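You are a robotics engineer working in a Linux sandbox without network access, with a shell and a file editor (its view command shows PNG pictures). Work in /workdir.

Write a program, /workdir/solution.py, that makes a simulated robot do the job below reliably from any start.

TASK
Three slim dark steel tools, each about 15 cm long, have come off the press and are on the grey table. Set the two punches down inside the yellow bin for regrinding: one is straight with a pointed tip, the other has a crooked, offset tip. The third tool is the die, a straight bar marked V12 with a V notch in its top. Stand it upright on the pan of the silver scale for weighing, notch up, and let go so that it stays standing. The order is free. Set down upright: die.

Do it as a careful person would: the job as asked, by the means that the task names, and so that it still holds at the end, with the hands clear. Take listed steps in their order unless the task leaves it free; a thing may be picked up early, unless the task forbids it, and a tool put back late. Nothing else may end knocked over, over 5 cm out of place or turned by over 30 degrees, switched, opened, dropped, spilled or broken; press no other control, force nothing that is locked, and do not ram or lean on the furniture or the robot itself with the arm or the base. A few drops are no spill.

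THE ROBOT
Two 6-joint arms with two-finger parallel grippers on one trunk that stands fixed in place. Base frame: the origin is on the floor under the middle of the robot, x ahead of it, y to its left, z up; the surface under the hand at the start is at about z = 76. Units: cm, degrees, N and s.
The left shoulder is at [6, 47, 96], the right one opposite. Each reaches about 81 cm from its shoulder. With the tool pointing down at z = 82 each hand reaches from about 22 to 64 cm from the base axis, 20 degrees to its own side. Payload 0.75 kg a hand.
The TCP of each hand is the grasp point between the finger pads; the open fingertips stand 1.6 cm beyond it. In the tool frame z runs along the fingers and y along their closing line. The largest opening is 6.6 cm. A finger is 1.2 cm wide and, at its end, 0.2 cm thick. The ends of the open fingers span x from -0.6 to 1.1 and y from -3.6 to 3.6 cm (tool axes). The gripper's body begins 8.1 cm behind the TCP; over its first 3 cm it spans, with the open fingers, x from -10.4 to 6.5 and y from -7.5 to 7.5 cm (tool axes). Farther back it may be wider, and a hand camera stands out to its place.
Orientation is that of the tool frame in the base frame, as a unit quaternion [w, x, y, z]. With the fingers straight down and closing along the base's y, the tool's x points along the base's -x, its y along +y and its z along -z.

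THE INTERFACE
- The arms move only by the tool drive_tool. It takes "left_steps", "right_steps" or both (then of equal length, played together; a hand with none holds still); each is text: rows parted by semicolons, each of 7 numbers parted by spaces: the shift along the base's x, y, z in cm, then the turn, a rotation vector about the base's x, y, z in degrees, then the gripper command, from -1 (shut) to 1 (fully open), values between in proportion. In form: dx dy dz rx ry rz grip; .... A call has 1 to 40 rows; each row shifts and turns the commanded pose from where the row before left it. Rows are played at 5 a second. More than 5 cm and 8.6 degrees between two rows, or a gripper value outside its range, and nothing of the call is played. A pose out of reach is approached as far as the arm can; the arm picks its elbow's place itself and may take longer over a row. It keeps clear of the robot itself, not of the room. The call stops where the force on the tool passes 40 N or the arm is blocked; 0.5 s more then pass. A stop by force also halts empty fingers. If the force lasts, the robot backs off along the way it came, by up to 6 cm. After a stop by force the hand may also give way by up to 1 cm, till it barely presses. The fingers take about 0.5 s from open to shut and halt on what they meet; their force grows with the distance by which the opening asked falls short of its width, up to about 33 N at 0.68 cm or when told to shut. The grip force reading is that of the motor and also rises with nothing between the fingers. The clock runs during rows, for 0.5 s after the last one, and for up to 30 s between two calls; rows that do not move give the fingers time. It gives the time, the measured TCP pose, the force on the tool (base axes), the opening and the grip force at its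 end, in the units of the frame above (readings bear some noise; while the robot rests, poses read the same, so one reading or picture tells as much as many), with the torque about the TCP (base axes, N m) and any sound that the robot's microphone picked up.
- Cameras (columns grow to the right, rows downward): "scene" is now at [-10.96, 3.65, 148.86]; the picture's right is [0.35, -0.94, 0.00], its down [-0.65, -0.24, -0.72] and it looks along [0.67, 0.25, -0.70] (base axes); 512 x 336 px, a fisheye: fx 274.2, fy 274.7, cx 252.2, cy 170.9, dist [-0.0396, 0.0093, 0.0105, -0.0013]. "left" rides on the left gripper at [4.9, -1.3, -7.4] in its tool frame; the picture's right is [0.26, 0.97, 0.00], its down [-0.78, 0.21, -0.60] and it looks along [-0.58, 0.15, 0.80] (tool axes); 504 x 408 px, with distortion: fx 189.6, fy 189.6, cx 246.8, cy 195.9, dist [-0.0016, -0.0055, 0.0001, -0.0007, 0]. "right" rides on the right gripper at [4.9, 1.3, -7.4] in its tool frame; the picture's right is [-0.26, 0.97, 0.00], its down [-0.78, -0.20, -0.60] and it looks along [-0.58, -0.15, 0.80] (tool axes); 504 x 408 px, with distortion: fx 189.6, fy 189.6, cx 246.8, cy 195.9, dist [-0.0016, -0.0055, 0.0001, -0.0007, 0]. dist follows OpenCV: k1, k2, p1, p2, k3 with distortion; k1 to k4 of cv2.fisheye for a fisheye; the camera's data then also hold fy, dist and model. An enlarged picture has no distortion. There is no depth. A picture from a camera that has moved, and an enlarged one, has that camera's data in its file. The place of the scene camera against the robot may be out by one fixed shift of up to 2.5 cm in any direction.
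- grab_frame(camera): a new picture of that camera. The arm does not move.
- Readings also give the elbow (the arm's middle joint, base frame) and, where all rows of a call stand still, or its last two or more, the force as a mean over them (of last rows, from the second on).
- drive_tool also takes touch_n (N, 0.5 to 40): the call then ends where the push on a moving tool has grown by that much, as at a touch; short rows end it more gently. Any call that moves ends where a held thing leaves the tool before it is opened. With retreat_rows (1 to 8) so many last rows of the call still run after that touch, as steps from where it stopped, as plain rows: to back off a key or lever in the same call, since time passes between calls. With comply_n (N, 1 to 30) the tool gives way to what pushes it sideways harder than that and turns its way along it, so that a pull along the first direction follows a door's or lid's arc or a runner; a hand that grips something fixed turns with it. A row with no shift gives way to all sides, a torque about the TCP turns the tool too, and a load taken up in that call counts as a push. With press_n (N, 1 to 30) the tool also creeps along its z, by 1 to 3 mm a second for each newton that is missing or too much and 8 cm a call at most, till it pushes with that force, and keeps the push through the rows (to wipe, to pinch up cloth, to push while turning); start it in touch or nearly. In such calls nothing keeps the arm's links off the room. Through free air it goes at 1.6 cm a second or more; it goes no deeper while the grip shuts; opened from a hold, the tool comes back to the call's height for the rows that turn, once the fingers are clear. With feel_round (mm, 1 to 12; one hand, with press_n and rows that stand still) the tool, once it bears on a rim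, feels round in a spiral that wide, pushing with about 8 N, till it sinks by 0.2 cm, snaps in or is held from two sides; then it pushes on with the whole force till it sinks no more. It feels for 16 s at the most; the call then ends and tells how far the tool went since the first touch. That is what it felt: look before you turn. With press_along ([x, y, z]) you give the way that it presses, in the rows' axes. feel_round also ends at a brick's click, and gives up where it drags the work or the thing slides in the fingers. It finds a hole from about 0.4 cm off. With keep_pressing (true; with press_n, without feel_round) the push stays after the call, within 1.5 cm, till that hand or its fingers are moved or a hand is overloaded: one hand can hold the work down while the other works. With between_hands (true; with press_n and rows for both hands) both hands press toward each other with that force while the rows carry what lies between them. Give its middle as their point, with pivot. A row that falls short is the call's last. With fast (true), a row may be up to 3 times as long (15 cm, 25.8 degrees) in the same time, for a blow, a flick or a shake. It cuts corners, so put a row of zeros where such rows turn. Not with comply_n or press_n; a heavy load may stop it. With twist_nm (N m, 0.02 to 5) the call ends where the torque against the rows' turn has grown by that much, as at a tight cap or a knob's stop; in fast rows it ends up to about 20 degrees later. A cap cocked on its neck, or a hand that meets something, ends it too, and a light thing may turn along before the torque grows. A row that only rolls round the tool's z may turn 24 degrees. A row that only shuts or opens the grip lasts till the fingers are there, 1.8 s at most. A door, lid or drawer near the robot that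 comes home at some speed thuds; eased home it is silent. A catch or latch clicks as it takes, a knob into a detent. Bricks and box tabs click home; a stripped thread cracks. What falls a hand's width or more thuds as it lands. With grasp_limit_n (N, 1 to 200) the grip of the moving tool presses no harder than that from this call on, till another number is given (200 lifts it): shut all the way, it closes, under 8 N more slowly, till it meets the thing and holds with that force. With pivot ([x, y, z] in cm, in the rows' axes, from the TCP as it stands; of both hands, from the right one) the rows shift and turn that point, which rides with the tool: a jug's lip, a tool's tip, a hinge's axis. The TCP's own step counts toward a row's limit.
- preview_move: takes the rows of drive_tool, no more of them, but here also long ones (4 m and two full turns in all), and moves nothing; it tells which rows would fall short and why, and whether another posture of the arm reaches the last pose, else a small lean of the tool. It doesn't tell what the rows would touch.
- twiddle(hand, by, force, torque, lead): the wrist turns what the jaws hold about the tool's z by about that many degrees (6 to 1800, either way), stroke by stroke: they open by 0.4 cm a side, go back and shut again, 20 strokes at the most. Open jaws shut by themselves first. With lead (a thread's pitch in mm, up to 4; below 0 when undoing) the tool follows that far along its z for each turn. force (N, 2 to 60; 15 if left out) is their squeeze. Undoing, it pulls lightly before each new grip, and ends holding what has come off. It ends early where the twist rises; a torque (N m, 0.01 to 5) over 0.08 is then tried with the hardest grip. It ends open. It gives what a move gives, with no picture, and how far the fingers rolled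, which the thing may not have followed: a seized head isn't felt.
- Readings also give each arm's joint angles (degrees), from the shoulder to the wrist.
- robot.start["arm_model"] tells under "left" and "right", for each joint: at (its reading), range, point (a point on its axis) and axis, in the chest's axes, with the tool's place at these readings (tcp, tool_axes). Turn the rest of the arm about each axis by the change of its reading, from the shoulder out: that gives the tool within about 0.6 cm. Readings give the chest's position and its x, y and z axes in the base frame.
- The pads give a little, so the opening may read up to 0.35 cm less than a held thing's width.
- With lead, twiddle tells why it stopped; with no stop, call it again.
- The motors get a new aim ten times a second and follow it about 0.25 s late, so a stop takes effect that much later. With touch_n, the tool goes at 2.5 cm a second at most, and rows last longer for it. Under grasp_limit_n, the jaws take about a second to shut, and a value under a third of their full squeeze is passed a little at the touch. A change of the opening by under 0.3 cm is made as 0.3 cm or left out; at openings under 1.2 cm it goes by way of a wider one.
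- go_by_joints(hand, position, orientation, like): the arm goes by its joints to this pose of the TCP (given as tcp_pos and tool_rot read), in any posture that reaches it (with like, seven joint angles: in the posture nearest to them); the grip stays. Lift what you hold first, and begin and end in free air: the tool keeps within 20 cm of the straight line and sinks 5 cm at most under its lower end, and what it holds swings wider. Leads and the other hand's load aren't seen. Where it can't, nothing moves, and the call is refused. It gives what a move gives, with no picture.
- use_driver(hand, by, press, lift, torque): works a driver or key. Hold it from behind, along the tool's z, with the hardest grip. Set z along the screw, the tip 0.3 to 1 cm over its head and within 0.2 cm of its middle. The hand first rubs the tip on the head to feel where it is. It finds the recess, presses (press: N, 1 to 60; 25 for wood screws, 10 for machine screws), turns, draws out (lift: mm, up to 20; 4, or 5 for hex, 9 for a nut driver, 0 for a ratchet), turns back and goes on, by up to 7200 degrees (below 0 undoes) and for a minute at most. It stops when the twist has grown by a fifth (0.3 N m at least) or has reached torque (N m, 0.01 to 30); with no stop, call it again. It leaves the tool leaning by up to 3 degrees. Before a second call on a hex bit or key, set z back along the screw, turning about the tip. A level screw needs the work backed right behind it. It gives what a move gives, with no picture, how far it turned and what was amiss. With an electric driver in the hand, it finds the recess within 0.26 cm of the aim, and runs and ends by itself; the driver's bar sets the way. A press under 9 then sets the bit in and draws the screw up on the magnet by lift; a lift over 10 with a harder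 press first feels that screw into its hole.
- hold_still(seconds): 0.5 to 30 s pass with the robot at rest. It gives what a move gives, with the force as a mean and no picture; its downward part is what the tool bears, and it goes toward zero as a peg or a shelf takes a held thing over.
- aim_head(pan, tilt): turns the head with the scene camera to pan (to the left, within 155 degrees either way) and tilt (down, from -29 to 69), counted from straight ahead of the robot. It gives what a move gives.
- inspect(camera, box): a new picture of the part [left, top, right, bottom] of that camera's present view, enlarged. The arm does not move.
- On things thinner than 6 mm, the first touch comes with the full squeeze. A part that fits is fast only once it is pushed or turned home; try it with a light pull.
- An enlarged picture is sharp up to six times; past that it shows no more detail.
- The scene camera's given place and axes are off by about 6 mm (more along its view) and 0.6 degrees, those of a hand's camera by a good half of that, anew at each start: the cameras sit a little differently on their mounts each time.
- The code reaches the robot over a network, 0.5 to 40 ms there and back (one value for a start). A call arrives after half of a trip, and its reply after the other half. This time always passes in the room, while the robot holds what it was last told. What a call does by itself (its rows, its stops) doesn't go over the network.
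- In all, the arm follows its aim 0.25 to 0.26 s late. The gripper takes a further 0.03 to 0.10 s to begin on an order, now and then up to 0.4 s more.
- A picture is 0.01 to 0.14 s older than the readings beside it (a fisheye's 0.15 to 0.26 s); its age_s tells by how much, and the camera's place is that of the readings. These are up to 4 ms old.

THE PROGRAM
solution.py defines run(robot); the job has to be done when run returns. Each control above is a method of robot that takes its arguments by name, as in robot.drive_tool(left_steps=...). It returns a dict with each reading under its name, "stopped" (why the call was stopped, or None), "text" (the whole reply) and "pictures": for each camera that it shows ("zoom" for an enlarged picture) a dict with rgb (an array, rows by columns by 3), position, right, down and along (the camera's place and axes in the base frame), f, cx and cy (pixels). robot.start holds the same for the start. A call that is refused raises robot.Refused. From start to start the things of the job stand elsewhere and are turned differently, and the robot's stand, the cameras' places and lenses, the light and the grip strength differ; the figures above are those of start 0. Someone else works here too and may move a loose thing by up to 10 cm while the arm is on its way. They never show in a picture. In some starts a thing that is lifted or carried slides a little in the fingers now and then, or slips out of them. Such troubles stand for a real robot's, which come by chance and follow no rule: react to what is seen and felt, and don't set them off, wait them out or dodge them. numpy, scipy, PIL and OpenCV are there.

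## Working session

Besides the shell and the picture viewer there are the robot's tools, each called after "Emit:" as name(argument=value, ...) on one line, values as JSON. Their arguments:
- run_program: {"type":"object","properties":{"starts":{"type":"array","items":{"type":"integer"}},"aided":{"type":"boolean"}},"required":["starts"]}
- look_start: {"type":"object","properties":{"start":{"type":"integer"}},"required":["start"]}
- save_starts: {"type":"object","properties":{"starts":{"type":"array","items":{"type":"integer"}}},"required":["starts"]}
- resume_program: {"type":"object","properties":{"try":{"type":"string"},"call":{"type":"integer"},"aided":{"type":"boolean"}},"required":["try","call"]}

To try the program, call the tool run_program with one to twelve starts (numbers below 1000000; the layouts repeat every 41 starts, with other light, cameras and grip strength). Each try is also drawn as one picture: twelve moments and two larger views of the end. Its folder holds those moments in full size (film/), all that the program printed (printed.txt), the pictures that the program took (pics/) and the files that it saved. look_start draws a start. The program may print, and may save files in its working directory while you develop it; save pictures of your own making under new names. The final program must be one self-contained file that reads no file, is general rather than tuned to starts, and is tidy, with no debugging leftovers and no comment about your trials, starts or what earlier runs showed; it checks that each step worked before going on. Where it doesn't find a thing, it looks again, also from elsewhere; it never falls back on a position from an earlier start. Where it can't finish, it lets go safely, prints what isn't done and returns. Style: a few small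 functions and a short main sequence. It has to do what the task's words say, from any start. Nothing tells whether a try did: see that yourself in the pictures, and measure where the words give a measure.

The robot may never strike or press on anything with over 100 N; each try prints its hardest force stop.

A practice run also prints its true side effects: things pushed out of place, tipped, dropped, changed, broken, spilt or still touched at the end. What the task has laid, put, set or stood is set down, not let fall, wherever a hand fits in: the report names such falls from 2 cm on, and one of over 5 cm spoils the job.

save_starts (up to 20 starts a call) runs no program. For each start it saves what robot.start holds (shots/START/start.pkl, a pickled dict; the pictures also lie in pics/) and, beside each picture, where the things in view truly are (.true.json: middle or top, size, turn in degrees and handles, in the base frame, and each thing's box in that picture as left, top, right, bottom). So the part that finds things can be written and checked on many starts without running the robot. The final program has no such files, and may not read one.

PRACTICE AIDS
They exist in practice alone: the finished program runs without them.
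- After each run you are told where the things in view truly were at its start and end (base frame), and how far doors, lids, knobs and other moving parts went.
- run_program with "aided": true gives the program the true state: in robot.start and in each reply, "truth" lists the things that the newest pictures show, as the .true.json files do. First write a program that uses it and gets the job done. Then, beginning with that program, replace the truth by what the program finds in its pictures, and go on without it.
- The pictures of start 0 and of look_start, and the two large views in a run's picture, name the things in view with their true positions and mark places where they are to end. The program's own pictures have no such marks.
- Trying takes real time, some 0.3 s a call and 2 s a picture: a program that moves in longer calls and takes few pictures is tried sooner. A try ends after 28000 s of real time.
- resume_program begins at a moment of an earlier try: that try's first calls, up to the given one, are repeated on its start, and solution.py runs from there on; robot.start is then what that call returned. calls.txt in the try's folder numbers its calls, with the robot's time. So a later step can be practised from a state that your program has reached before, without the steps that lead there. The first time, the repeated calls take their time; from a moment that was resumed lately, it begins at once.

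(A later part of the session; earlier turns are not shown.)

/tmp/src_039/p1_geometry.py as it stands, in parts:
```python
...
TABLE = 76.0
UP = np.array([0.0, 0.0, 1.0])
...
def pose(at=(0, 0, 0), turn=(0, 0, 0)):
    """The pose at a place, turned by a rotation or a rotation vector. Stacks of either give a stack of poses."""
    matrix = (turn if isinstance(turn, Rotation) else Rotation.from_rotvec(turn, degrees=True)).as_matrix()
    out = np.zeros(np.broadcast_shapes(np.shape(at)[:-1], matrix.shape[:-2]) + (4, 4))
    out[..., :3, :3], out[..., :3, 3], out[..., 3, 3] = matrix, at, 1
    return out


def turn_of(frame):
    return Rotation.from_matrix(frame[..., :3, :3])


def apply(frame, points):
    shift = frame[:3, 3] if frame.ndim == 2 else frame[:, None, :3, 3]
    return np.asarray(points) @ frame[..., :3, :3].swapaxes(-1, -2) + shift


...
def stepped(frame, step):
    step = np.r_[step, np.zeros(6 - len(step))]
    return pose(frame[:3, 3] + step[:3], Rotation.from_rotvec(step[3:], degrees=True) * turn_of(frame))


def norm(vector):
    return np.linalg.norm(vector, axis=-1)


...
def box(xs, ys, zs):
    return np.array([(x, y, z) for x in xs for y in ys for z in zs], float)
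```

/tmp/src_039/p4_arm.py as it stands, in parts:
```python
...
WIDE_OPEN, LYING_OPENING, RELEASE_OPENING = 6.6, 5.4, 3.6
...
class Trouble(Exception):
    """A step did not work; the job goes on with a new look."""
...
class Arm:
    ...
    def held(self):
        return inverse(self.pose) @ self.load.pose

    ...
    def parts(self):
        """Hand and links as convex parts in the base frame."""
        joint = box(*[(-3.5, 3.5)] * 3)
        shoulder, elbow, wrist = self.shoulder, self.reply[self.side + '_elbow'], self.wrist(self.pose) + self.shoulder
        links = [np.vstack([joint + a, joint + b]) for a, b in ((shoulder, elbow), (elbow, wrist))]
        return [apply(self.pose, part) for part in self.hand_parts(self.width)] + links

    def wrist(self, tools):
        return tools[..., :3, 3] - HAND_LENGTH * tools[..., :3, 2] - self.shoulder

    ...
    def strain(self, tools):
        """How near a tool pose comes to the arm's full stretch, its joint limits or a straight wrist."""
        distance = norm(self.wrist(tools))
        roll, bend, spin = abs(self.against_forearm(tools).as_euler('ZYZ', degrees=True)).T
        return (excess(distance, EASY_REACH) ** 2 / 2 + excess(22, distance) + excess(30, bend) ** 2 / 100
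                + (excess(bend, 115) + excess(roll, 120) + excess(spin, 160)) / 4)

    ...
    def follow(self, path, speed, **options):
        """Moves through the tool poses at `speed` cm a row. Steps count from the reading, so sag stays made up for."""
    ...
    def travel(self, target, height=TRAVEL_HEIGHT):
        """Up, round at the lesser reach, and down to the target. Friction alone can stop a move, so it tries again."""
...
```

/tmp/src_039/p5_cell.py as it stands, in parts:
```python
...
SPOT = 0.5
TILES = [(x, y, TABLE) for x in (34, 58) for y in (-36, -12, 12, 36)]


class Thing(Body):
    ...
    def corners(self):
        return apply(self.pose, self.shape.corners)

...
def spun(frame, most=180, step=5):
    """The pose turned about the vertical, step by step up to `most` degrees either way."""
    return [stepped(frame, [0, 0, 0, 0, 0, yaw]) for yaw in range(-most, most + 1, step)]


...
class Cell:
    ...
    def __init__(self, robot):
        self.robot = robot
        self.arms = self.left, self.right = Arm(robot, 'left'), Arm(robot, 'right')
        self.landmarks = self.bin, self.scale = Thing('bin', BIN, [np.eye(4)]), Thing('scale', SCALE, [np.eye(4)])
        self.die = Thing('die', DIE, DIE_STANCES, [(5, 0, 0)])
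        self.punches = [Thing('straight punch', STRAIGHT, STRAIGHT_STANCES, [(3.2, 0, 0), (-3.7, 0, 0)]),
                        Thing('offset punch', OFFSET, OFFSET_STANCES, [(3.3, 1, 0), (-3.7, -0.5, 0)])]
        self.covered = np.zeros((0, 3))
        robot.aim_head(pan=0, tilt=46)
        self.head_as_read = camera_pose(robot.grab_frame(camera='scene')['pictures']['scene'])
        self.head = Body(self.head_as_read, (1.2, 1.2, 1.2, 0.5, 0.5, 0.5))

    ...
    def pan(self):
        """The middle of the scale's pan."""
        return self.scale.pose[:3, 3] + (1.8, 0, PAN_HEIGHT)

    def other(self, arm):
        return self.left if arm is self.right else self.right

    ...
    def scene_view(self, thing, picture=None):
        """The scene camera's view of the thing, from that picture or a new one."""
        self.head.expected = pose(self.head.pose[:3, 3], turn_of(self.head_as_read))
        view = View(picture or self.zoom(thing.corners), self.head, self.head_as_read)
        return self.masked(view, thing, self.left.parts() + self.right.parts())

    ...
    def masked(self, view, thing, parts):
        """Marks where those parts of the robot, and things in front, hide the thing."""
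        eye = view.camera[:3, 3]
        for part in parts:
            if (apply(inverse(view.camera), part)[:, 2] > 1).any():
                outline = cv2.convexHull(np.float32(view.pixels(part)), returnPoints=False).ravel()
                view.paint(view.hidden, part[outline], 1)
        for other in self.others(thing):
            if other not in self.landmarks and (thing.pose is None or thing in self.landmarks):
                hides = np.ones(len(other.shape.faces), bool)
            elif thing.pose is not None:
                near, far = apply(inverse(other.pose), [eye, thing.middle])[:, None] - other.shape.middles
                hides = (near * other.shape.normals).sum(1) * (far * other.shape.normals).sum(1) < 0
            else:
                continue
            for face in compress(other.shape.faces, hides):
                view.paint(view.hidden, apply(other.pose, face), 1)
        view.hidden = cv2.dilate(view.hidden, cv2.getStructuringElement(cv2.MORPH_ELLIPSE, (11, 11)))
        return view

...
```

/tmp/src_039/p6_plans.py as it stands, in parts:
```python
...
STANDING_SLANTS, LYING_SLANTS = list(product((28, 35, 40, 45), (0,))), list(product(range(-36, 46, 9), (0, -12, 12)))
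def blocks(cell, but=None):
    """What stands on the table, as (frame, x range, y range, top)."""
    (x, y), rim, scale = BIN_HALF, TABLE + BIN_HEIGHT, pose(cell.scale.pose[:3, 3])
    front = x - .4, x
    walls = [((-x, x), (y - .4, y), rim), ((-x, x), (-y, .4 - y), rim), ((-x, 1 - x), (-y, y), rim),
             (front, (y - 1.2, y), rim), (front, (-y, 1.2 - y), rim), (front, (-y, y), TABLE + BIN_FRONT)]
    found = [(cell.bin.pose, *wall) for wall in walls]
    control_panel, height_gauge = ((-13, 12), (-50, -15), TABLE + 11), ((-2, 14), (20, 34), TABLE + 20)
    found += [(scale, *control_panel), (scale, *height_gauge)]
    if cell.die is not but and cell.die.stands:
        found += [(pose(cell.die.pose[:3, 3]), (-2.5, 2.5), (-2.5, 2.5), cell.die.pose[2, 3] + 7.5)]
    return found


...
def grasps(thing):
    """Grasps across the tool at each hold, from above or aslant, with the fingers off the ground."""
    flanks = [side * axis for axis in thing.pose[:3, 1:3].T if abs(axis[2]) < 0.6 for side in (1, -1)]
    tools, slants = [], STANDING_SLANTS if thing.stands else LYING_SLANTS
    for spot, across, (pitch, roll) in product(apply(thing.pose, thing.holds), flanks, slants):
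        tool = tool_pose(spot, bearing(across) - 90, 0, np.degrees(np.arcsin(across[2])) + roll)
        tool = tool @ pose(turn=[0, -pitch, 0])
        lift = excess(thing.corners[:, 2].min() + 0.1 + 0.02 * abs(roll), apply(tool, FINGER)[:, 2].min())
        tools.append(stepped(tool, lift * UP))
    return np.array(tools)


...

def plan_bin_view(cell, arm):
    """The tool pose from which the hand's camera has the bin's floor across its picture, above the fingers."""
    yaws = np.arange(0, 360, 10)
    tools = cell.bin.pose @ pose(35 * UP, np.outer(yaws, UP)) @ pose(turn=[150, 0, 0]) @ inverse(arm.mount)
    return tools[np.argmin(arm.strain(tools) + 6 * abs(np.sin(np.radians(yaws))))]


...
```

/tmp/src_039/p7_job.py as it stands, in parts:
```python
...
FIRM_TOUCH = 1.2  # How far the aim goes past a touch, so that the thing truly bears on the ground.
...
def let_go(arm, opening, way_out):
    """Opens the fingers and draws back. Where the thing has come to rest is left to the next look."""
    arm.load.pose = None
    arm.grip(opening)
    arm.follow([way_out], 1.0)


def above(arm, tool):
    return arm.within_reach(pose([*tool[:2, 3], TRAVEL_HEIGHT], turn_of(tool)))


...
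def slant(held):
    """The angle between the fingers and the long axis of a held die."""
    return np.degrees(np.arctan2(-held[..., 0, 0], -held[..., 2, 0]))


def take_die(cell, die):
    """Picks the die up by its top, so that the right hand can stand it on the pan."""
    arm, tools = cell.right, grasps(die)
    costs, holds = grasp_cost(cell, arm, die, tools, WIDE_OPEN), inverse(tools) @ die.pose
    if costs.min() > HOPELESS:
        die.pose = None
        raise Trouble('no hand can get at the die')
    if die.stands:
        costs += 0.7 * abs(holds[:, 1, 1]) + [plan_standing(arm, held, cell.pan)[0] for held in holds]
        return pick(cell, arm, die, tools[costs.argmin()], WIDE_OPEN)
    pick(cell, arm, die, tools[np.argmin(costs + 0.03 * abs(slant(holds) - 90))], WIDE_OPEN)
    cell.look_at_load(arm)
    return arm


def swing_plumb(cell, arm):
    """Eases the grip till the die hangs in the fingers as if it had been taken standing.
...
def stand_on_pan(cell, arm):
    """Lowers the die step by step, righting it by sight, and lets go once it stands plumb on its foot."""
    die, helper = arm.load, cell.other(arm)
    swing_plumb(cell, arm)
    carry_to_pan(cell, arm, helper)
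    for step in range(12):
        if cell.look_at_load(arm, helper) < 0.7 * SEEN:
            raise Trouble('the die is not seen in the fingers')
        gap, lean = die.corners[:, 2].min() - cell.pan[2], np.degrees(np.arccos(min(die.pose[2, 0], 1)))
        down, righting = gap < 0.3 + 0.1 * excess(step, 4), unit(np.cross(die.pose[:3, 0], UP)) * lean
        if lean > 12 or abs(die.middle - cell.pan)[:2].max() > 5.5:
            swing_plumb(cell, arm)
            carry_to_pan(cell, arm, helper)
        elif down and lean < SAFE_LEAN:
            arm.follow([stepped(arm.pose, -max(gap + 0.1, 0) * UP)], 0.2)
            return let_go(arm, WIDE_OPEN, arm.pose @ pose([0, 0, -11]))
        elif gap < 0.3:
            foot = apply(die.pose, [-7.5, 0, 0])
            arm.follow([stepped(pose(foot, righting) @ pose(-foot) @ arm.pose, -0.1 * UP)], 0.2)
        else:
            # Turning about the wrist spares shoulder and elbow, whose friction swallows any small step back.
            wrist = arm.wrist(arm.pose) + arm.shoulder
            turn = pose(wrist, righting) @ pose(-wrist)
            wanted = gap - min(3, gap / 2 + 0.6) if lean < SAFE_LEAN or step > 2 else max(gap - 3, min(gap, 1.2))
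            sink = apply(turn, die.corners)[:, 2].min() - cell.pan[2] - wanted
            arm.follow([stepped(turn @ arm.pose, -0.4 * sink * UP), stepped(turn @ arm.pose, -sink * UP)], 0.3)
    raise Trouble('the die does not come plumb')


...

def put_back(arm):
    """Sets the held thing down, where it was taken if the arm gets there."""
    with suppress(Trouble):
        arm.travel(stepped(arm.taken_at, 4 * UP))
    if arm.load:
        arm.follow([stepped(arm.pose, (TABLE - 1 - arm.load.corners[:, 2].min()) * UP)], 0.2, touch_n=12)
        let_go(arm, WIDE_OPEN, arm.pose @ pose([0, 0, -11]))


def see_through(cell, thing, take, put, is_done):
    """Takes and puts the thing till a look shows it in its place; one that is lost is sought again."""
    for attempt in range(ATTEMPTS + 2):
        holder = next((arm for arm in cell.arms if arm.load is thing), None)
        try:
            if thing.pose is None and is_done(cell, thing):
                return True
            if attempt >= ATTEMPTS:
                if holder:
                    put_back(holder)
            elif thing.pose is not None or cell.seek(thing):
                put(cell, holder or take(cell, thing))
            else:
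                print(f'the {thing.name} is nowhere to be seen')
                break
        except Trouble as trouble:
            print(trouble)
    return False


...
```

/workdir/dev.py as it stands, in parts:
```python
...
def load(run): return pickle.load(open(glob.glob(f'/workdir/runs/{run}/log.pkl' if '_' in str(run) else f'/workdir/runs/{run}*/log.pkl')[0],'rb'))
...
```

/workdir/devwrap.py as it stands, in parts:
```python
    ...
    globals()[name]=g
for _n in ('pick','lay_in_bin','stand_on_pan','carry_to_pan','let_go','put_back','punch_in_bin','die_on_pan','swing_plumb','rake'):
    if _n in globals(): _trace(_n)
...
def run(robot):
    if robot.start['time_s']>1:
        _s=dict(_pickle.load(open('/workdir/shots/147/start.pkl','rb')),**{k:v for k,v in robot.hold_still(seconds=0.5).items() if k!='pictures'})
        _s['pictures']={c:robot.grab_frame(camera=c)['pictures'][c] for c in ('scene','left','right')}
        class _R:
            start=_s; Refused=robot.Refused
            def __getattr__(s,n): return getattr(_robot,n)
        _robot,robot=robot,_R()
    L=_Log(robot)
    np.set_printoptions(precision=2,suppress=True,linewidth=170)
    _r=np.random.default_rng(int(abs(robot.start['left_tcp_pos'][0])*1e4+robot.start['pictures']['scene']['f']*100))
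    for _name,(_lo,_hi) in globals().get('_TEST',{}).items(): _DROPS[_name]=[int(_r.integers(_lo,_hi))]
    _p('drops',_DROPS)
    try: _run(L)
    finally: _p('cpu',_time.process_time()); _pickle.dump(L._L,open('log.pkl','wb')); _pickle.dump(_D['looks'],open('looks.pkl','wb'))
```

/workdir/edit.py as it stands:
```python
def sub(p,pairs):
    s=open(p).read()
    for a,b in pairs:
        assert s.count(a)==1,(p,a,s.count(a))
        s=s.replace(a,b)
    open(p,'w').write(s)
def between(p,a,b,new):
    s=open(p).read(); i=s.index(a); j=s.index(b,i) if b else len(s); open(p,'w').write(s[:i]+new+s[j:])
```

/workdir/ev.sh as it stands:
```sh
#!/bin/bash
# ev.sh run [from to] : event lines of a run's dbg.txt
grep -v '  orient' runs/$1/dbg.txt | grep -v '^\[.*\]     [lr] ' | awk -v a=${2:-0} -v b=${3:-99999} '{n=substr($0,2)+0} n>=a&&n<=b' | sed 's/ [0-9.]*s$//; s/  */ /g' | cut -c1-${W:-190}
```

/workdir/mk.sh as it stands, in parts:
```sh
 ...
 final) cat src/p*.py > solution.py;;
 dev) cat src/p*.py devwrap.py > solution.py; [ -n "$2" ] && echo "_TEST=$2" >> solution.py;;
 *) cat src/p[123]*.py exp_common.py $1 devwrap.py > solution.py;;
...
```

```bash
cd /workdir; cat > v/ch.py <<'E'
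import sys; sys.path.insert(0,'/workdir')
from edit import *
sub('src/p5_cell.py',[
("TILES = [(x, y, TABLE) for x in (34, 58) for y in (-36, -12, 12, 36)]\n",
 "TILES = [(x, y, TABLE) for x in (34, 58) for y in (-36, -12, 12, 36)]\n"
 "DECK = (0, 18.3), (-60, 60), (82,)  # The plate on which the arms stand.\n"),
("DIE_STANCES, [(5, 0, 0)])","DIE_STANCES, [(5, 0, 0), (0.5, 0, 0)])"),
("self.masked(view, thing, self.left.parts() + self.right.parts())","self.masked(view, thing, [box(*DECK), *self.left.parts(), *self.right.parts()])"),
("            elif thing.pose is not None:\n                near, far","            elif thing.pose is not None and other is not self.scale:\n                near, far"),
])
sub('src/p6_plans.py',[
('"""What stands on the table, as (frame, x range, y range, top)."""','"""What stands on or at the table, as (frame, x range, y range, top)."""'),
("    found += [(scale, *control_panel), (scale, *height_gauge)]\n","    found += [(scale, *control_panel), (scale, *height_gauge), (np.eye(4), *DECK[:2], DECK[2][0] + 0.8)]\n"),
("    tools, slants = [], STANDING_SLANTS if thing.stands else LYING_SLANTS\n    for spot, across, (pitch, roll) in product(apply(thing.pose, thing.holds), flanks, slants):",
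 "    holds, slants = (thing.holds[:1], STANDING_SLANTS) if thing.stands else (thing.holds, LYING_SLANTS)\n    tools = []\n    for spot, across, (pitch, roll) in product(apply(thing.pose, holds), flanks, slants):"),
("def plan_bin_view(cell, arm):",
'''def plan_aside(cell, arm):
    """The tool pose that sets the held thing down as it rested before, but on the most open spot ahead of the scale."""
    spots = cell.scale.pose[:3, 3] + box((-32, -28, -24), range(-15, 16, 5), (2,))
    others = np.vstack([apply(other.pose, other.shape.points) for other in cell.others(arm.load)])
    spot = spots[norm(spots[:, None, :2] - others[:, :2]).min(1).argmax()]
    tools = np.array(spun(pose(spot, turn_of(arm.taken_at)), step=15))
    tool = tools[np.argmin(arm.strain(tools) + 0.02 * norm(arm.wrist(tools)))]
    return stepped(tool, (TABLE - apply(tool @ arm.held, arm.load.shape.corners)[:, 2].min()) * UP)


def plan_bin_view(cell, arm):'''),
])
sub('src/p7_job.py',[
("def above(arm, tool):",
'''def set_down(arm, tool):
    """Sets the held thing down on the table, at that tool pose if the arm gets there."""
    with suppress(Trouble):
        arm.travel(stepped(tool, 4 * UP))
    if arm.load:
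        arm.follow([stepped(arm.pose, (TABLE - FIRM_TOUCH - arm.load.corners[:, 2].min()) * UP)], 0.2, touch_n=20)
        let_go(arm, WIDE_OPEN, arm.pose @ pose([0, 0, -11]))


def above(arm, tool):'''),
('''def take_die(cell, die):
    """Picks the die up by its top, so that the right hand can stand it on the pan."""''',
'''def by_middle(held):
    return norm(held[..., :3, 3]) < 2.5


def take_die(cell, die):
    """Picks the die up so that the right hand can stand it on the pan: by its top, unless that is hard to get at."""'''),
("costs + 0.03 * abs(slant(holds) - 90))]","costs + 0.03 * abs(slant(holds) - 90) + 6 * by_middle(holds))]"),
("    die, helper = arm.load, cell.other(arm)\n    swing_plumb(cell, arm)\n",
 "    die, helper = arm.load, cell.other(arm)\n    if by_middle(arm.held):\n        set_down(arm, plan_aside(cell, arm))\n        raise Trouble('the die was laid aside, to be taken by its top')\n    swing_plumb(cell, arm)\n"),
("                    put_back(holder)","                    set_down(holder, holder.taken_at)"),
])
between('src/p7_job.py','def put_back(arm):','def see_through(','')
sub('devwrap.py',[("'put_back'","'set_down'")])
E
python3 v/ch.py; ./mk.sh dev; awk 'length>120' src/p*.py
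```

```text
(no output)
```

Emit:
resume_program(try="039_start186", call=50, aided=true)

```text
start 186: the program ran to its end; ended at 557 s after 356 calls; force stops 0; side effects: none; picture: runs/041_start186/film.png
truly, at the start (base frame, cm): straight punch middle [36.0, 36.0, 76.7], turned -90.0 degrees; parts bin middle [31.4, 9.3, 82.2], turned 81.0 degrees; offset punch middle [31.5, -9.0, 76.7], turned -171.0 degrees; bending die middle [29.6, -21.7, 83.5], turned 146.0 degrees; parts scale pan top [64.8, -10.0, 77.8], turned -90.0 degrees; gauge slider middle [70.7, 19.6, 92.0], slid to 0.0 (shut 0.0, open 9.8); parts scale tare button middle [54.4, -15.5, 77.9], slid to -0.0 (shut 0.0, open 0.2); bend key middle [54.5, -30.0, 84.3], slid to -0.0 (shut 0.0, open 0.5); height gauge middle [65.8, 16.7, 85.8], turned -90.0 degrees; sanding block middle [65.0, 35.5, 77.5], turned -2.0 degrees; angle bracket middle [56.8, 47.0, 78.7], turned -87.0 degrees
truly, at the end (base frame, cm): straight punch middle [31.1, 8.5, 77.1], turned -108.0 degrees; parts bin middle [31.4, 9.4, 82.2], turned 82.0 degrees; offset punch middle [32.7, 10.1, 78.7], turned 123.0 degrees; bending die middle [62.8, -11.7, 85.3], turned 27.0 degrees; parts scale pan top [64.8, -10.0, 77.8], turned -90.0 degrees; belt run key middle [54.5, -37.0, 84.3], slid to -0.0 (shut 0.0, open 0.5); microfibre cloth middle [35.7, -44.2, 76.3], its own corners [[24.8, -32.9, 76.3], [24.3, -54.4, 76.4], [45.9, -55.0, 76.3], [46.4, -33.6, 76.4]], 100% lying open; belt stop key middle [54.5, -44.0, 84.3], slid to -0.0 (shut 0.0, open 0.5); parts scale tare button middle [54.4, -15.5, 77.9], slid to -0.0 (shut 0.0, open 0.2); control switch middle [63.2, -30.0, 84.7], turned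 to 45.0 degrees (shut -45.0, open 45.0); counter reset key middle [54.5, -51.0, 84.3], slid to -0.0 (shut 0.0, open 0.5); angle dial middle [63.2, -38.5, 84.7], turned to -50.0 degrees (shut -50.0, open 50.0); gauge slider middle [70.7, 19.6, 92.0], slid to 0.0 (shut 0.0, open 9.8)
truly, parts that move: gauge slider slides from 0 (shut) to 98 (open) mm: 0 at the start, 0 to 0 on the way, 0 at the end; parts scale tare button slides from 0 (shut) to 2 (open) mm: -0 at the start, -0 to -0 on the way, -0 at the end; bend key slides from 0 (shut) to 5 (open) mm: -0 at the start, -0 to -0 on the way, -0 at the end; belt run key slides from 0 (shut) to 5 (open) mm: -0 at the start, -0 to -0 on the way, -0 at the end; belt stop key slides from 0 (shut) to 5 (open) mm: -0 at the start, -0 to -0 on the way, -0 at the end; control switch turns from -45 (shut) to 45 (open) degrees: 45 at the start, 45 to 45 on the way, 45 at the end; angle dial turns from -50 (shut) to 50 (open) degrees: -50 at the start, -50 to -50 on the way, -50 at the end; counter reset key slides from 0 (shut) to 5 (open) mm: -0 at the start, -0 to -0 on the way, -0 at the end
the die was laid aside, to be taken by its top
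```

Emit:
resume_program(try="039_start103", call=155, aided=true)

```text
start 103: the program ran to its end; ended at 657 s after 331 calls; force stops 10, the hardest at 40 N; side effects: scale tare was pressed out of turn; picture: runs/042_start103/film.png
truly, at the start (base frame, cm): straight punch middle [41.0, 31.0, 76.7], turned -90.0 degrees; parts bin middle [40.1, 7.2, 82.2], turned 174.0 degrees; offset punch middle [36.5, -14.0, 76.7], turned -171.0 degrees; bending die middle [48.8, -21.2, 83.5], turned -90.0 degrees; parts scale pan top [69.8, -15.0, 77.8], turned -90.0 degrees
truly, at the end (base frame, cm): straight punch middle [40.3, 5.8, 77.1], turned 25.0 degrees; parts bin middle [40.1, 7.2, 82.2], turned 174.0 degrees; offset punch middle [39.6, 5.4, 78.8], turned -163.0 degrees; bending die middle [66.9, -15.7, 85.3], turned 29.0 degrees; parts scale pan top [66.2, -16.6, 77.8], turned -97.0 degrees; bend key middle [59.5, -35.0, 84.3], slid to -0.0 (shut 0.0, open 0.5); parts scale tare button middle [55.3, -20.8, 77.9], slid to -0.0 (shut 0.0, open 0.2); microfibre cloth middle [40.7, -49.2, 76.3], its own corners [[29.8, -37.9, 76.3], [29.3, -59.4, 76.4], [50.9, -60.0, 76.3], [51.5, -38.6, 76.4]], 100% lying open; belt run key middle [59.5, -42.0, 84.3], slid to -0.0 (shut 0.0, open 0.5); belt stop key middle [59.5, -49.0, 84.3], slid to -0.0 (shut 0.0, open 0.5); control switch middle [68.2, -35.0, 84.7], turned to 45.0 degrees (shut -45.0, open 45.0)
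truly, parts that move: bend key slides from 0 (shut) to 5 (open) mm: -0 at the start, -0 to -0 on the way, -0 at the end; belt run key slides from 0 (shut) to 5 (open) mm: -0 at the start, -0 to -0 on the way, -0 at the end; belt stop key slides from 0 (shut) to 5 (open) mm: -0 at the start, -0 to -0 on the way, -0 at the end; control switch turns from -45 (shut) to 45 (open) degrees: 45 at the start, 45 to 45 on the way, 45 at the end; angle dial turns from -50 (shut) to 50 (open) degrees: -50 at the start, -50 to -50 on the way, -50 at the end; counter reset key slides from 0 (shut) to 5 (open) mm: -0 at the start, -0 to -0 on the way, -0 at the end; regrip switch turns from -45 (shut) to 45 (open) degrees: -45 at the start, -45 to -45 on the way, -45 at the end; back gauge switch turns from -45 (shut) to 45 (open) degrees: -45 at the start, -45 to -45 on the way, -45 at the end
no hand can get at the die
the die was laid aside, to be taken by its top
the die was laid aside, to be taken by its top
```

Emit:
resume_program(try="039_start152", call=52, aided=true)

```text
start 152: the program ran to its end; ended at 1503 s after 1792 calls; force stops 0; side effects: die12 tipped; scale tare was pressed out of turn; die12 was dropped, not set down; bending die was let fall 5 cm into its place; picture: runs/043_start152/film.png
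truly, at the start (base frame, cm): straight punch middle [36.0, 31.0, 76.7], turned -90.0 degrees; parts bin middle [35.5, 8.4, 82.2], turned 66.0 degrees; offset punch middle [31.5, -14.0, 76.7], turned -171.0 degrees; bending die middle [45.0, -11.8, 83.5], turned 168.0 degrees; parts scale pan top [64.8, -15.0, 77.8], turned -90.0 degrees; parts scale tare button middle [54.4, -20.5, 77.9], slid to -0.0 (shut 0.0, open 0.2); bend key middle [54.5, -35.0, 84.3], slid to -0.0 (shut 0.0, open 0.5)
truly, at the end (base frame, cm): straight punch middle [35.0, 8.1, 77.1], turned -120.0 degrees; parts bin middle [35.5, 8.4, 82.2], turned 66.0 degrees; offset punch middle [37.5, 10.5, 78.2], turned 65.0 degrees; bending die middle [48.5, -16.9, 77.8], turned -179.0 degrees; parts scale pan top [64.8, -15.0, 77.8], turned -90.0 degrees; belt run key middle [54.5, -42.0, 84.3], slid to -0.0 (shut 0.0, open 0.5); microfibre cloth middle [35.7, -49.2, 76.3], its own corners [[24.8, -37.9, 76.3], [24.3, -59.4, 76.4], [45.9, -60.0, 76.3], [46.5, -38.6, 76.4]], 100% lying open; belt stop key middle [54.5, -49.0, 84.3], slid to -0.0 (shut 0.0, open 0.5); control switch middle [63.2, -35.0, 84.7], turned to 45.0 degrees (shut -45.0, open 45.0); angle dial middle [63.2, -43.5, 84.7], turned to -50.0 degrees (shut -50.0, open 50.0); angle bracket middle [56.8, 42.0, 78.7], turned -87.0 degrees; parts scale middle [63.0, -15.0, 76.9], turned -90.0 degrees; counter reset key middle [54.5, -56.0, 84.3], slid to -0.0 (shut 0.0, open 0.5); gauge slider middle [70.7, 14.7, 92.0], slid to 0.0 (shut 0.0, open 9.8)
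truly, parts that move: parts scale tare button slides from 0 (shut) to 2 (open) mm: -0 at the start, -0 to -0 on the way, -0 at the end; bend key slides from 0 (shut) to 5 (open) mm: -0 at the start, -0 to -0 on the way, -0 at the end; belt run key slides from 0 (shut) to 5 (open) mm: -0 at the start, -0 to -0 on the way, -0 at the end; belt stop key slides from 0 (shut) to 5 (open) mm: -0 at the start, -0 to -0 on the way, -0 at the end; control switch turns from -45 (shut) to 45 (open) degrees: 45 at the start, 45 to 45 on the way, 45 at the end; angle dial turns from -50 (shut) to 50 (open) degrees: -50 at the start, -50 to -50 on the way, -50 at the end; counter reset key slides from 0 (shut) to 5 (open) mm: -0 at the start, -0 to -0 on the way, -0 at the end; gauge slider slides from 0 (shut) to 98 (open) mm: 0 at the start, 0 to 0 on the way, 0 at the end
the die is not where it was
the die is nowhere to be seen
the die is not where it was
the die is not where it was
the die is not where it was
the right hand does not get down
the right hand does not get down
the right hand does not get down
the die is not where it was
the die is not where it was
Not done: the die is not seen in its place.
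```

```bash
cd /workdir; W=175 ./ev.sh 042_start103 | head -48; grep -n STOP runs/042_start103/dbg.txt | cut -c1-200 | head -12
```

```text
[ 0 0.0] drops {}
[ 12 159.1] search_for True 0.80 bin at [40.3 4.7 76. ] az 85 lean 90.0 low 76.00 | TRUE [40.1, 7.2, 82.2] yaw 174.0 tilt 0 low 76.0
[ 13 159.1] search_for True 0.81 scale at [ 68.7 -17.7 76. ] az 0 lean 90.0 low 77.30 | TRUE [69.8, -15.0, 77.8] yaw -90.0 tilt None low 0
[ 27 159.1] search_for True 0.70 die at [ 65. -22.9 78.5] az -129 lean 90.0 low 77.80 | TRUE [64.5, -22.0, 78.5] yaw 68.0 tilt 90 low 77.8
[ 29 159.1] search_for True 0.68 straight punch at [40.9 30.9 76.7] az 90 lean 90.0 low 76.00 | TRUE [41.0, 31.0, 76.7] yaw -90.0 tilt 90 low 76.0
[ 31 159.1] search_for True 0.69 offset punch at [ 36.9 -14. 76.7] az -89 lean 90.0 low 76.00 | TRUE [36.5, -14.0, 76.7] yaw -171.0 tilt 90 low 76.0
[ 31 159.1] >> die_on_pan die
[ 43 159.1] search_for True 0.69 die at [ 65. -22.3 78.5] az -129 lean 90.0 low 77.80 | TRUE [64.5, -22.0, 78.5] yaw 68.0 tilt 90 low 77.8
[ 43 159.1] >> pick right die 
[ 50 216.3] look_at True 0.75 [0.67, 0.74] die at [ 64.8 -22.1 78.5] az -129 lean 90.0 low 77.80 | TRUE [64.5, -22.0, 78.5] yaw 68.0 tilt 90 low 77.8 [ 0.1 -0. -0. -3.7 0.7 2.
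[ 55 218.9] look_at True 0.72 [0.7, 0.72] die at [ 64.8 -21.9 78.5] az -129 lean 90.0 low 77.79 | TRUE [64.5, -22.0, 78.5] yaw 68.0 tilt 90 low 77.8 [ 0. -0. -0. -3.4 0.7 2.9]
[ 63 228.2] look_at True 0.67 [0.71, 0.67] die at [ 64.9 -21.9 78.5] az -129 lean 90.0 low 77.79 | TRUE [64.5, -22.0, 78.5] yaw 67.0 tilt 90 low 77.8 [-0. 0. -0. -3.6 0.6 3.2]
[ 69 232.3] look_at_load 0.70 0.69 [0.67, 0.64] die at [ 63.9 -22.6 78.9] az -128 lean 88.9 low 78.03 | TRUE [63.6, -22.8, 79.0] yaw -180.0 tilt 89 low 78.1 [-0. 0. -0.1 -3.6 
[ 69 232.3] >> stand_on_pan right
[ 69 232.3] >> set_down right 
[ 73 244.8] >> let_go right 
[ 75 248.4] !! TROUBLE the die was laid aside, to be taken by its top
[ 75 248.4] >> die_on_pan die
[ 92 258.8] search_for True 0.68 die at [ 58.3 -23.4 78.5] az -133 lean 90.0 low 77.80 | TRUE [57.9, -23.4, 78.5] yaw 79.0 tilt 90 low 77.8
[ 92 258.8] >> pick right die 
[ 99 291.5] look_at True 0.70 [0.63, 0.71] die at [ 57.9 -23.2 78.5] az -133 lean 90.0 low 77.80 | TRUE [57.9, -23.4, 78.5] yaw 79.0 tilt 90 low 77.8 [ 0.1 0. 0.1 -1.8 -0.9 1.
[104 294.9] look_at True 0.68 [0.74, 0.7] die at [ 57.7 -23.4 78.5] az -133 lean 90.0 low 77.80 | TRUE [57.9, -23.4, 78.5] yaw 79.0 tilt 90 low 77.8 [-0. 0.1 0.1 -3.6 -1. 2.9]
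[110 301.3] look_at True 0.59 [0.75, 0.58] die at [ 57.7 -23.5 78.5] az -133 lean 90.0 low 77.80 | TRUE [57.9, -23.4, 78.5] yaw 76.0 tilt 90 low 77.8 [ 0. 0. 0.1 -3.6 -0.4 3.1
[116 306.1] look_at_load 0.72 0.69 [0.69, 0.65] die at [ 57. -23.8 80.5] az -130 lean 72.7 low 77.47 | TRUE [57.2, -23.7, 80.5] yaw 46.0 tilt 107 low 77.5 [ 0. 0. 0.2 -2.9 -0.
[116 306.1] >> stand_on_pan right
[116 306.1] >> set_down right 
[123 356.1] >> let_go right 
[125 360.3] !! TROUBLE the die was laid aside, to be taken by its top
[125 360.3] >> die_on_pan die
[141 372.1] search_for True 0.58 die at [ 33.1 -31.3 76.8] az -163 lean 90.0 low 76.00 | TRUE [33.2, -31.2, 76.7] yaw -51.0 tilt 90 low 76.0
[141 372.1] >> pick right die 
[148 406.0] look_at True 0.75 [0.58, 0.76] die at [ 33. -30.6 76.8] az -163 lean 90.0 low 76.00 | TRUE [33.2, -31.2, 76.7] yaw -51.0 tilt 90 low 76.0 [ 0.1 -0.4 0.1 0.3 -1.2 2
[153 409.6] look_at True 0.70 [0.61, 0.7] die at [ 33. -30.8 76.8] az -163 lean 90.0 low 76.00 | TRUE [33.2, -31.2, 76.7] yaw -51.0 tilt 90 low 76.0 [ 0. 0.1 0.1 1.2 -1.8 2.8]
[159 415.8] look_at True 0.67 [0.69, 0.67] die at [ 32.9 -31.1 76.8] az -163 lean 90.0 low 76.00 | TRUE [33.2, -31.2, 76.7] yaw -51.0 tilt 90 low 76.0 [ 0.1 0.1 0.3 1. -2. 3.7
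[165 420.8] look_at_load 0.71 0.68 [0.67, 0.64] die at [ 32. -31.5 79.3] az -164 lean 66.6 low 75.59 | TRUE [32.3, -31.6, 79.8] yaw -154.0 tilt 66 low 75.9 [ 0.1 -0.1 -0.4 1.7
[165 420.8] >> stand_on_pan right
[165 420.8] >> swing_plumb right
[173 439.9] look_at_load 0.81 0.71 [0.77, 0.66] die at [ 40.5 -25.4 88.3] az 96 lean 1.9 low 80.76 ax [0.1 1.9] | TRUE [40.6, -25.4, 88.3] yaw 4.0 tilt 2 low 80.7 [-0. 0.1 0.3
[173 439.9] >> carry_to_pan right left
[184 455.8] look_at_load 0.83 0.82 [0.78, 0.65, 0.73] die at [ 65.6 -16.7 88.1] az 121 lean 3.9 low 80.51 ax [3.7 1.2] | TRUE [65.5, -16.3, 87.9] yaw 28.0 tilt 4 low 80.3 [-0.
[190 462.2] look_at_load 0.86 0.82 [0.8, 0.69, 0.73] die at [ 67. -16.2 87. ] az 121 lean 0.3 low 79.55 ax [ 0.1 -0.2] | TRUE [66.9, -15.7, 86.9] yaw 29.0 tilt 0 low 79.4 [-0.
[196 466.5] look_at_load 0.86 0.82 [0.79, 0.72, 0.71] die at [ 67. -16.3 85.4] az 121 lean 0.5 low 77.94 ax [ 0.3 -0.4] | TRUE [66.9, -15.8, 85.3] yaw 29.0 tilt 0 low 77.8 [-0
[197 470.6] >> let_go right 
[199 474.8] >> die_on_pan die
[215 482.5] search_for True 0.82 die at [ 67.5 -15.8 85.3] az -61 lean 0.0 low 77.80 ax [-0. 0.] | TRUE [66.9, -15.7, 85.3] yaw 29.0 tilt 0 low 77.8
[215 482.5] >> pick left straight punch 
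[222 498.8] look_at True 0.76 [0.5, 0.75] straight punch at [40.9 31. 76.7] az 91 lean 90.0 low 76.00 | TRUE [41.0, 31.0, 76.7] yaw -90.0 tilt 90 low 76.0 [-0. 0.1 -0.2 -0.5 1
[227 501.6] look_at True 0.79 [0.64, 0.79] straight punch at [40.8 30.8 76.7] az 91 lean 90.0 low 76.00 | TRUE [41.0, 31.0, 76.7] yaw -90.0 tilt 90 low 76.0 [ 0. 0. -0.3 0.2 2
27:[ 57 222.2]     r 20 d [ 0.  0. -3.  0.  0.  0.] at [ 64.4 -22.3  82. ] q [ 57.  -0.  49. -26.] F [-9. -4. -2.] w 6.59 0.0 STOP stopped in row 3 (right hand): the force on the tool changed by as mu
28:[ 58 223.7]     r 18 d [ 0.   0.  -2.6  0.   0.   0. ] at [ 64.4 -22.2  82.2] q [ 56.  -0.  49. -26.] F [-12.  -6.  -1.] w 6.59 0.0 STOP stopped in row 5 (right hand): the force on the tool changed
38:[ 70 234.1]     r 40 d [-19.3  -7.1   2.2   3.9  -2.6 -44.3] at [ 63.3 -22.7  80.6] q [ 59.  -0.  48. -26.] F [-23. -10.  -2.] w 3.92 31.5 STOP stopped in row 3 (right hand): the force on the tool 
39:[ 71 236.9]     r 40 d [ -8.2  -3.5  22.5   3.3   0.1 -19.9] at [ 62.4 -22.9  80.6] q [ 65.  -0.  45. -26.] F [-4. -0. -2.] w 3.92 31.2 STOP stopped in row 11 (right hand): the force on the tool pa
40:[ 72 240.6]     r 40 d [  0.    0.   20.    5.5 -12.9   0. ] at [ 61.2 -22.9  81.3] q [ 65.   0.  49. -26.] F [-4. -2. -1.] w 3.89 30.3 STOP stopped in row 15 (right hand): the force on the tool pa
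44:[ 75 248.4]     r 12 d [-4.  -0.6 10.6 -0.2  0.7  0.7] at [ 58.4 -23.6  81.2] q [ 72.   0.  48. -25.] F [-11.  -6.   4.] w 6.59 0.1 STOP stopped in row 9 (right hand): the force on the tool passed 
61:[106 301.3]     r 20 d [ 0.   0.  -2.9  0.   0.   0. ] at [ 57.5 -23.8  80.2] q [ 73.  -6.  50. 164.] F [ 0. -1.  2.] w 6.59 0.3 STOP stopped in row 16 (right hand): the force on the tool changed b
70:[117 310.0]     r 40 d [ -9.4  -4.3  20.4  -3.8  -2.3 134.6] at [ 56.8 -23.9  86. ] q [ 64.  -5.  67. 163.] F [ 3.  1. -0.] w 3.89 30.9 STOP stopped in row 6 (right hand): the force on the tool pas
96:[155 415.8]     r 19 d [ 0.   0.  -2.8  0.   0.   0. ] at [ 28.3 -32.3  77.9] q [ 144.   -9.   20. -150.] F [-2. -2.  3.] w 6.59 0.2 STOP stopped in row 15 (right hand): the force on the tool chang
183:[277 592.7]     r 19 d [ 0.   0.  -2.8  0.   0.   0. ] at [ 37.8 -17.5  77.9] q [112.  31.  32. 104.] F [-3. -2.  2.] w 5.36 0.0 STOP stopped in row 16 (right hand): the force on the tool changed 
```

```bash
cd /workdir; W=175 ./ev.sh 043_start152 | grep -v 'search_for False' | head -50
```

```text
[ 0 0.0] drops {}
[ 12 71.2] search_for True 0.80 bin at [34.9 7.9 76. ] az -24 lean 90.0 low 76.00 | TRUE [35.5, 8.4, 82.2] yaw 66.0 tilt 0 low 76.0
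[ 13 71.2] search_for True 0.81 scale at [ 63.4 -15.7 76. ] az 0 lean 90.0 low 77.30 | TRUE [64.8, -15.0, 77.8] yaw -90.0 tilt None low 0
[ 29 71.2] search_for True 0.65 straight punch at [36. 31.2 76.8] az 90 lean 90.0 low 76.00 | TRUE [36.0, 31.0, 76.7] yaw -90.0 tilt 90 low 76.0
[ 31 71.2] search_for True 0.64 offset punch at [ 31.7 -14.1 76.7] az -89 lean 90.0 low 76.00 | TRUE [31.5, -14.0, 76.7] yaw -171.0 tilt 90 low 76.0
[ 31 71.2] >> die_on_pan die
[173 233.2] search_for True 0.15 die at [ 48.4 -18.2 76.7] az -39 lean 90.0 low 76.00 | TRUE [48.8, -17.9, 77.9] yaw -180.0 tilt 82 low 75.8
[174 245.1] >> pick right die 
[180 252.9] look_at True 0.55 [0.44, 0.55] die at [ 48.1 -18.2 76.8] az -39 lean 90.0 low 76.00 | TRUE [48.8, -17.9, 77.9] yaw -180.0 tilt 82 low 75.8 [ 0.1 -0. -0.2 -2.9 0.4 
[185 255.9] look_at False 0.55 [] die none [-0. -0. -0.4 -3.8 -2.5 -0.7]
[185 255.9] !! TROUBLE the die is not where it was
[185 255.9] >> die_on_pan die
[767 614.3] >> pick left straight punch 
[773 623.2] look_at True 0.81 [0.69, 0.81] straight punch at [36. 31.3 76.7] az 90 lean 90.0 low 76.00 | TRUE [36.0, 31.0, 76.7] yaw -90.0 tilt 90 low 76.0 [-0.1 0. 0.3 1.2 1.
[778 626.5] look_at True 0.79 [0.7, 0.8] straight punch at [35.9 31.3 76.7] az 90 lean 90.0 low 76.00 | TRUE [36.0, 31.0, 76.7] yaw -90.0 tilt 90 low 76.0 [0. 0. 0.3 0.7 0.6 0
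[784 632.3] look_at True 0.79 [0.72, 0.79] straight punch at [35.8 31.2 76.7] az 90 lean 90.0 low 76.00 | TRUE [36.0, 31.0, 76.7] yaw -90.0 tilt 90 low 76.0 [ 0.1 0.1 0.2 -0.6
[786 636.9] >> lay_in_bin left
[792 648.5] look_at_load 0.81 0.78 [0.68, 0.78] straight punch at [ 35.8 10. 100.7] az -23 lean 59.8 low 96.02 | TRUE [36.1, 10.1, 101.0] yaw -32.0 tilt 121 low 96.2 [ 0.1 0.1
[798 653.2] look_at_load 0.76 0.62 [0.68, 0.68] straight punch at [33.7 9.9 84.2] az -27 lean 60.7 low 79.70 | TRUE [34.2, 10.1, 84.0] yaw -28.0 tilt 119 low 79.5 [ 0.1 -0. -0
[798 653.2] plan cost 4.1 mid 4.0 gap 0.00 sink 1.2 walls 1.4
[803 658.0] look_at_load 0.73 0.65 [0.68, 0.62] straight punch at [34.4 7.9 80. ] az -22 lean 69.3 low 76.57 | TRUE [34.8, 8.2, 80.0] yaw -18.0 tilt 112 low 76.4 [ 0.1 -0. -0.
[803 658.0] >> let_go left 
[806 663.8] >> punch_in_bin straight punch
[811 668.7] look_in_bin 32.25 shown 1.00
[811 668.7] >> pick right offset punch 
[819 695.3] look_at True 0.80 [0.6, 0.79] offset punch at [ 30.7 -13.5 76.8] az -90 lean 90.0 low 76.00 | TRUE [31.5, -14.0, 76.7] yaw -171.0 tilt 90 low 76.0 [ 0.2 -0.5 -0.3 
[824 698.2] look_at True 0.73 [0.63, 0.73] offset punch at [ 30.9 -13.4 76.8] az -89 lean 90.0 low 76.00 | TRUE [31.5, -14.0, 76.7] yaw -171.0 tilt 90 low 76.0 [-0.1 -0.1 -0.4
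[831 705.0] look_at True 0.72 [0.64, 0.72] offset punch at [ 31. -13.5 76.8] az -89 lean 90.0 low 76.00 | TRUE [31.5, -14.0, 76.7] yaw -171.0 tilt 90 low 76.0 [-0. 0. -0.7 -0.
[833 709.3] >> lay_in_bin right
[840 720.0] look_at_load 0.74 0.62 [0.64, 0.62] offset punch at [ 34.6 11.4 100.9] az -12 lean 37.3 low 94.11 | TRUE [35.3, 11.5, 100.3] yaw -143.0 tilt 38 low 93.3 [-0. 0.1 0
[846 724.9] look_at_load 0.52 0.51 [0.52, 0.39] offset punch at [34.4 8.2 85.1] az 6 lean 40.8 low 78.74 | TRUE [35.0, 8.4, 84.9] yaw -149.0 tilt 43 low 78.5 [ 0.1 0.1 -0.3 -2
[846 724.9] plan cost 8.1 mid 6.4 gap 0.01 sink 0.2 walls 1.4
[851 728.9] look_at_load 0.59 0.53 [0.46, 0.58] offset punch at [35. 8.2 82.1] az 9 lean 46.3 low 76.15 | TRUE [35.5, 8.4, 82.3] yaw -141.0 tilt 47 low 76.2 [ 0.1 0. -0.6 -0.8
[851 728.9] >> let_go right 
[854 735.0] >> punch_in_bin offset punch
[860 751.9] look_in_bin 51.5 shown 1.00
[860 751.9] >> die_on_pan die
[1012 849.2] search_for True 0.11 die at [ 48. -17.7 76.7] az -42 lean 90.0 low 76.00 | TRUE [48.6, -17.5, 77.9] yaw -180.0 tilt 82 low 75.8
[1013 861.0] >> pick right die 
[1019 869.0] look_at False 0.49 [] die none [ 0.1 -0.2 -0.5 0.3 1.4 -0.8]
[1019 869.0] !! TROUBLE the die is not where it was
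[1019 869.0] >> die_on_pan die
[1177 967.8] search_for True 0.20 die at [ 48.4 -17.8 77.3] az -45 lean 80.1 low 75.20 | TRUE [48.6, -17.5, 77.9] yaw -180.0 tilt 82 low 75.8
[1178 981.1] >> pick right die 
[1184 988.7] look_at True 0.66 [0.57, 0.66] die at [ 47.9 -17.5 77.6] az -45 lean 80.1 low 75.56 | TRUE [48.6, -17.5, 77.9] yaw -180.0 tilt 82 low 75.8 [ 0.2 -0.3 0.2 -0.9 0.5
[1189 991.6] look_at False 0.41 [] die none [ 0.1 0.7 -0.8 0.2 -0.2 -0.8]
[1189 991.6] !! TROUBLE the die is not where it was
[1189 991.6] >> die_on_pan die
[1502 1181.7] search_for True 0.52 die at [ 48.8 -18.1 77.5] az -46 lean 79.7 low 75.44 | TRUE [48.6, -17.5, 77.9] yaw -180.0 tilt 82 low 75.8
[1502 1181.7] >> pick right die 
```

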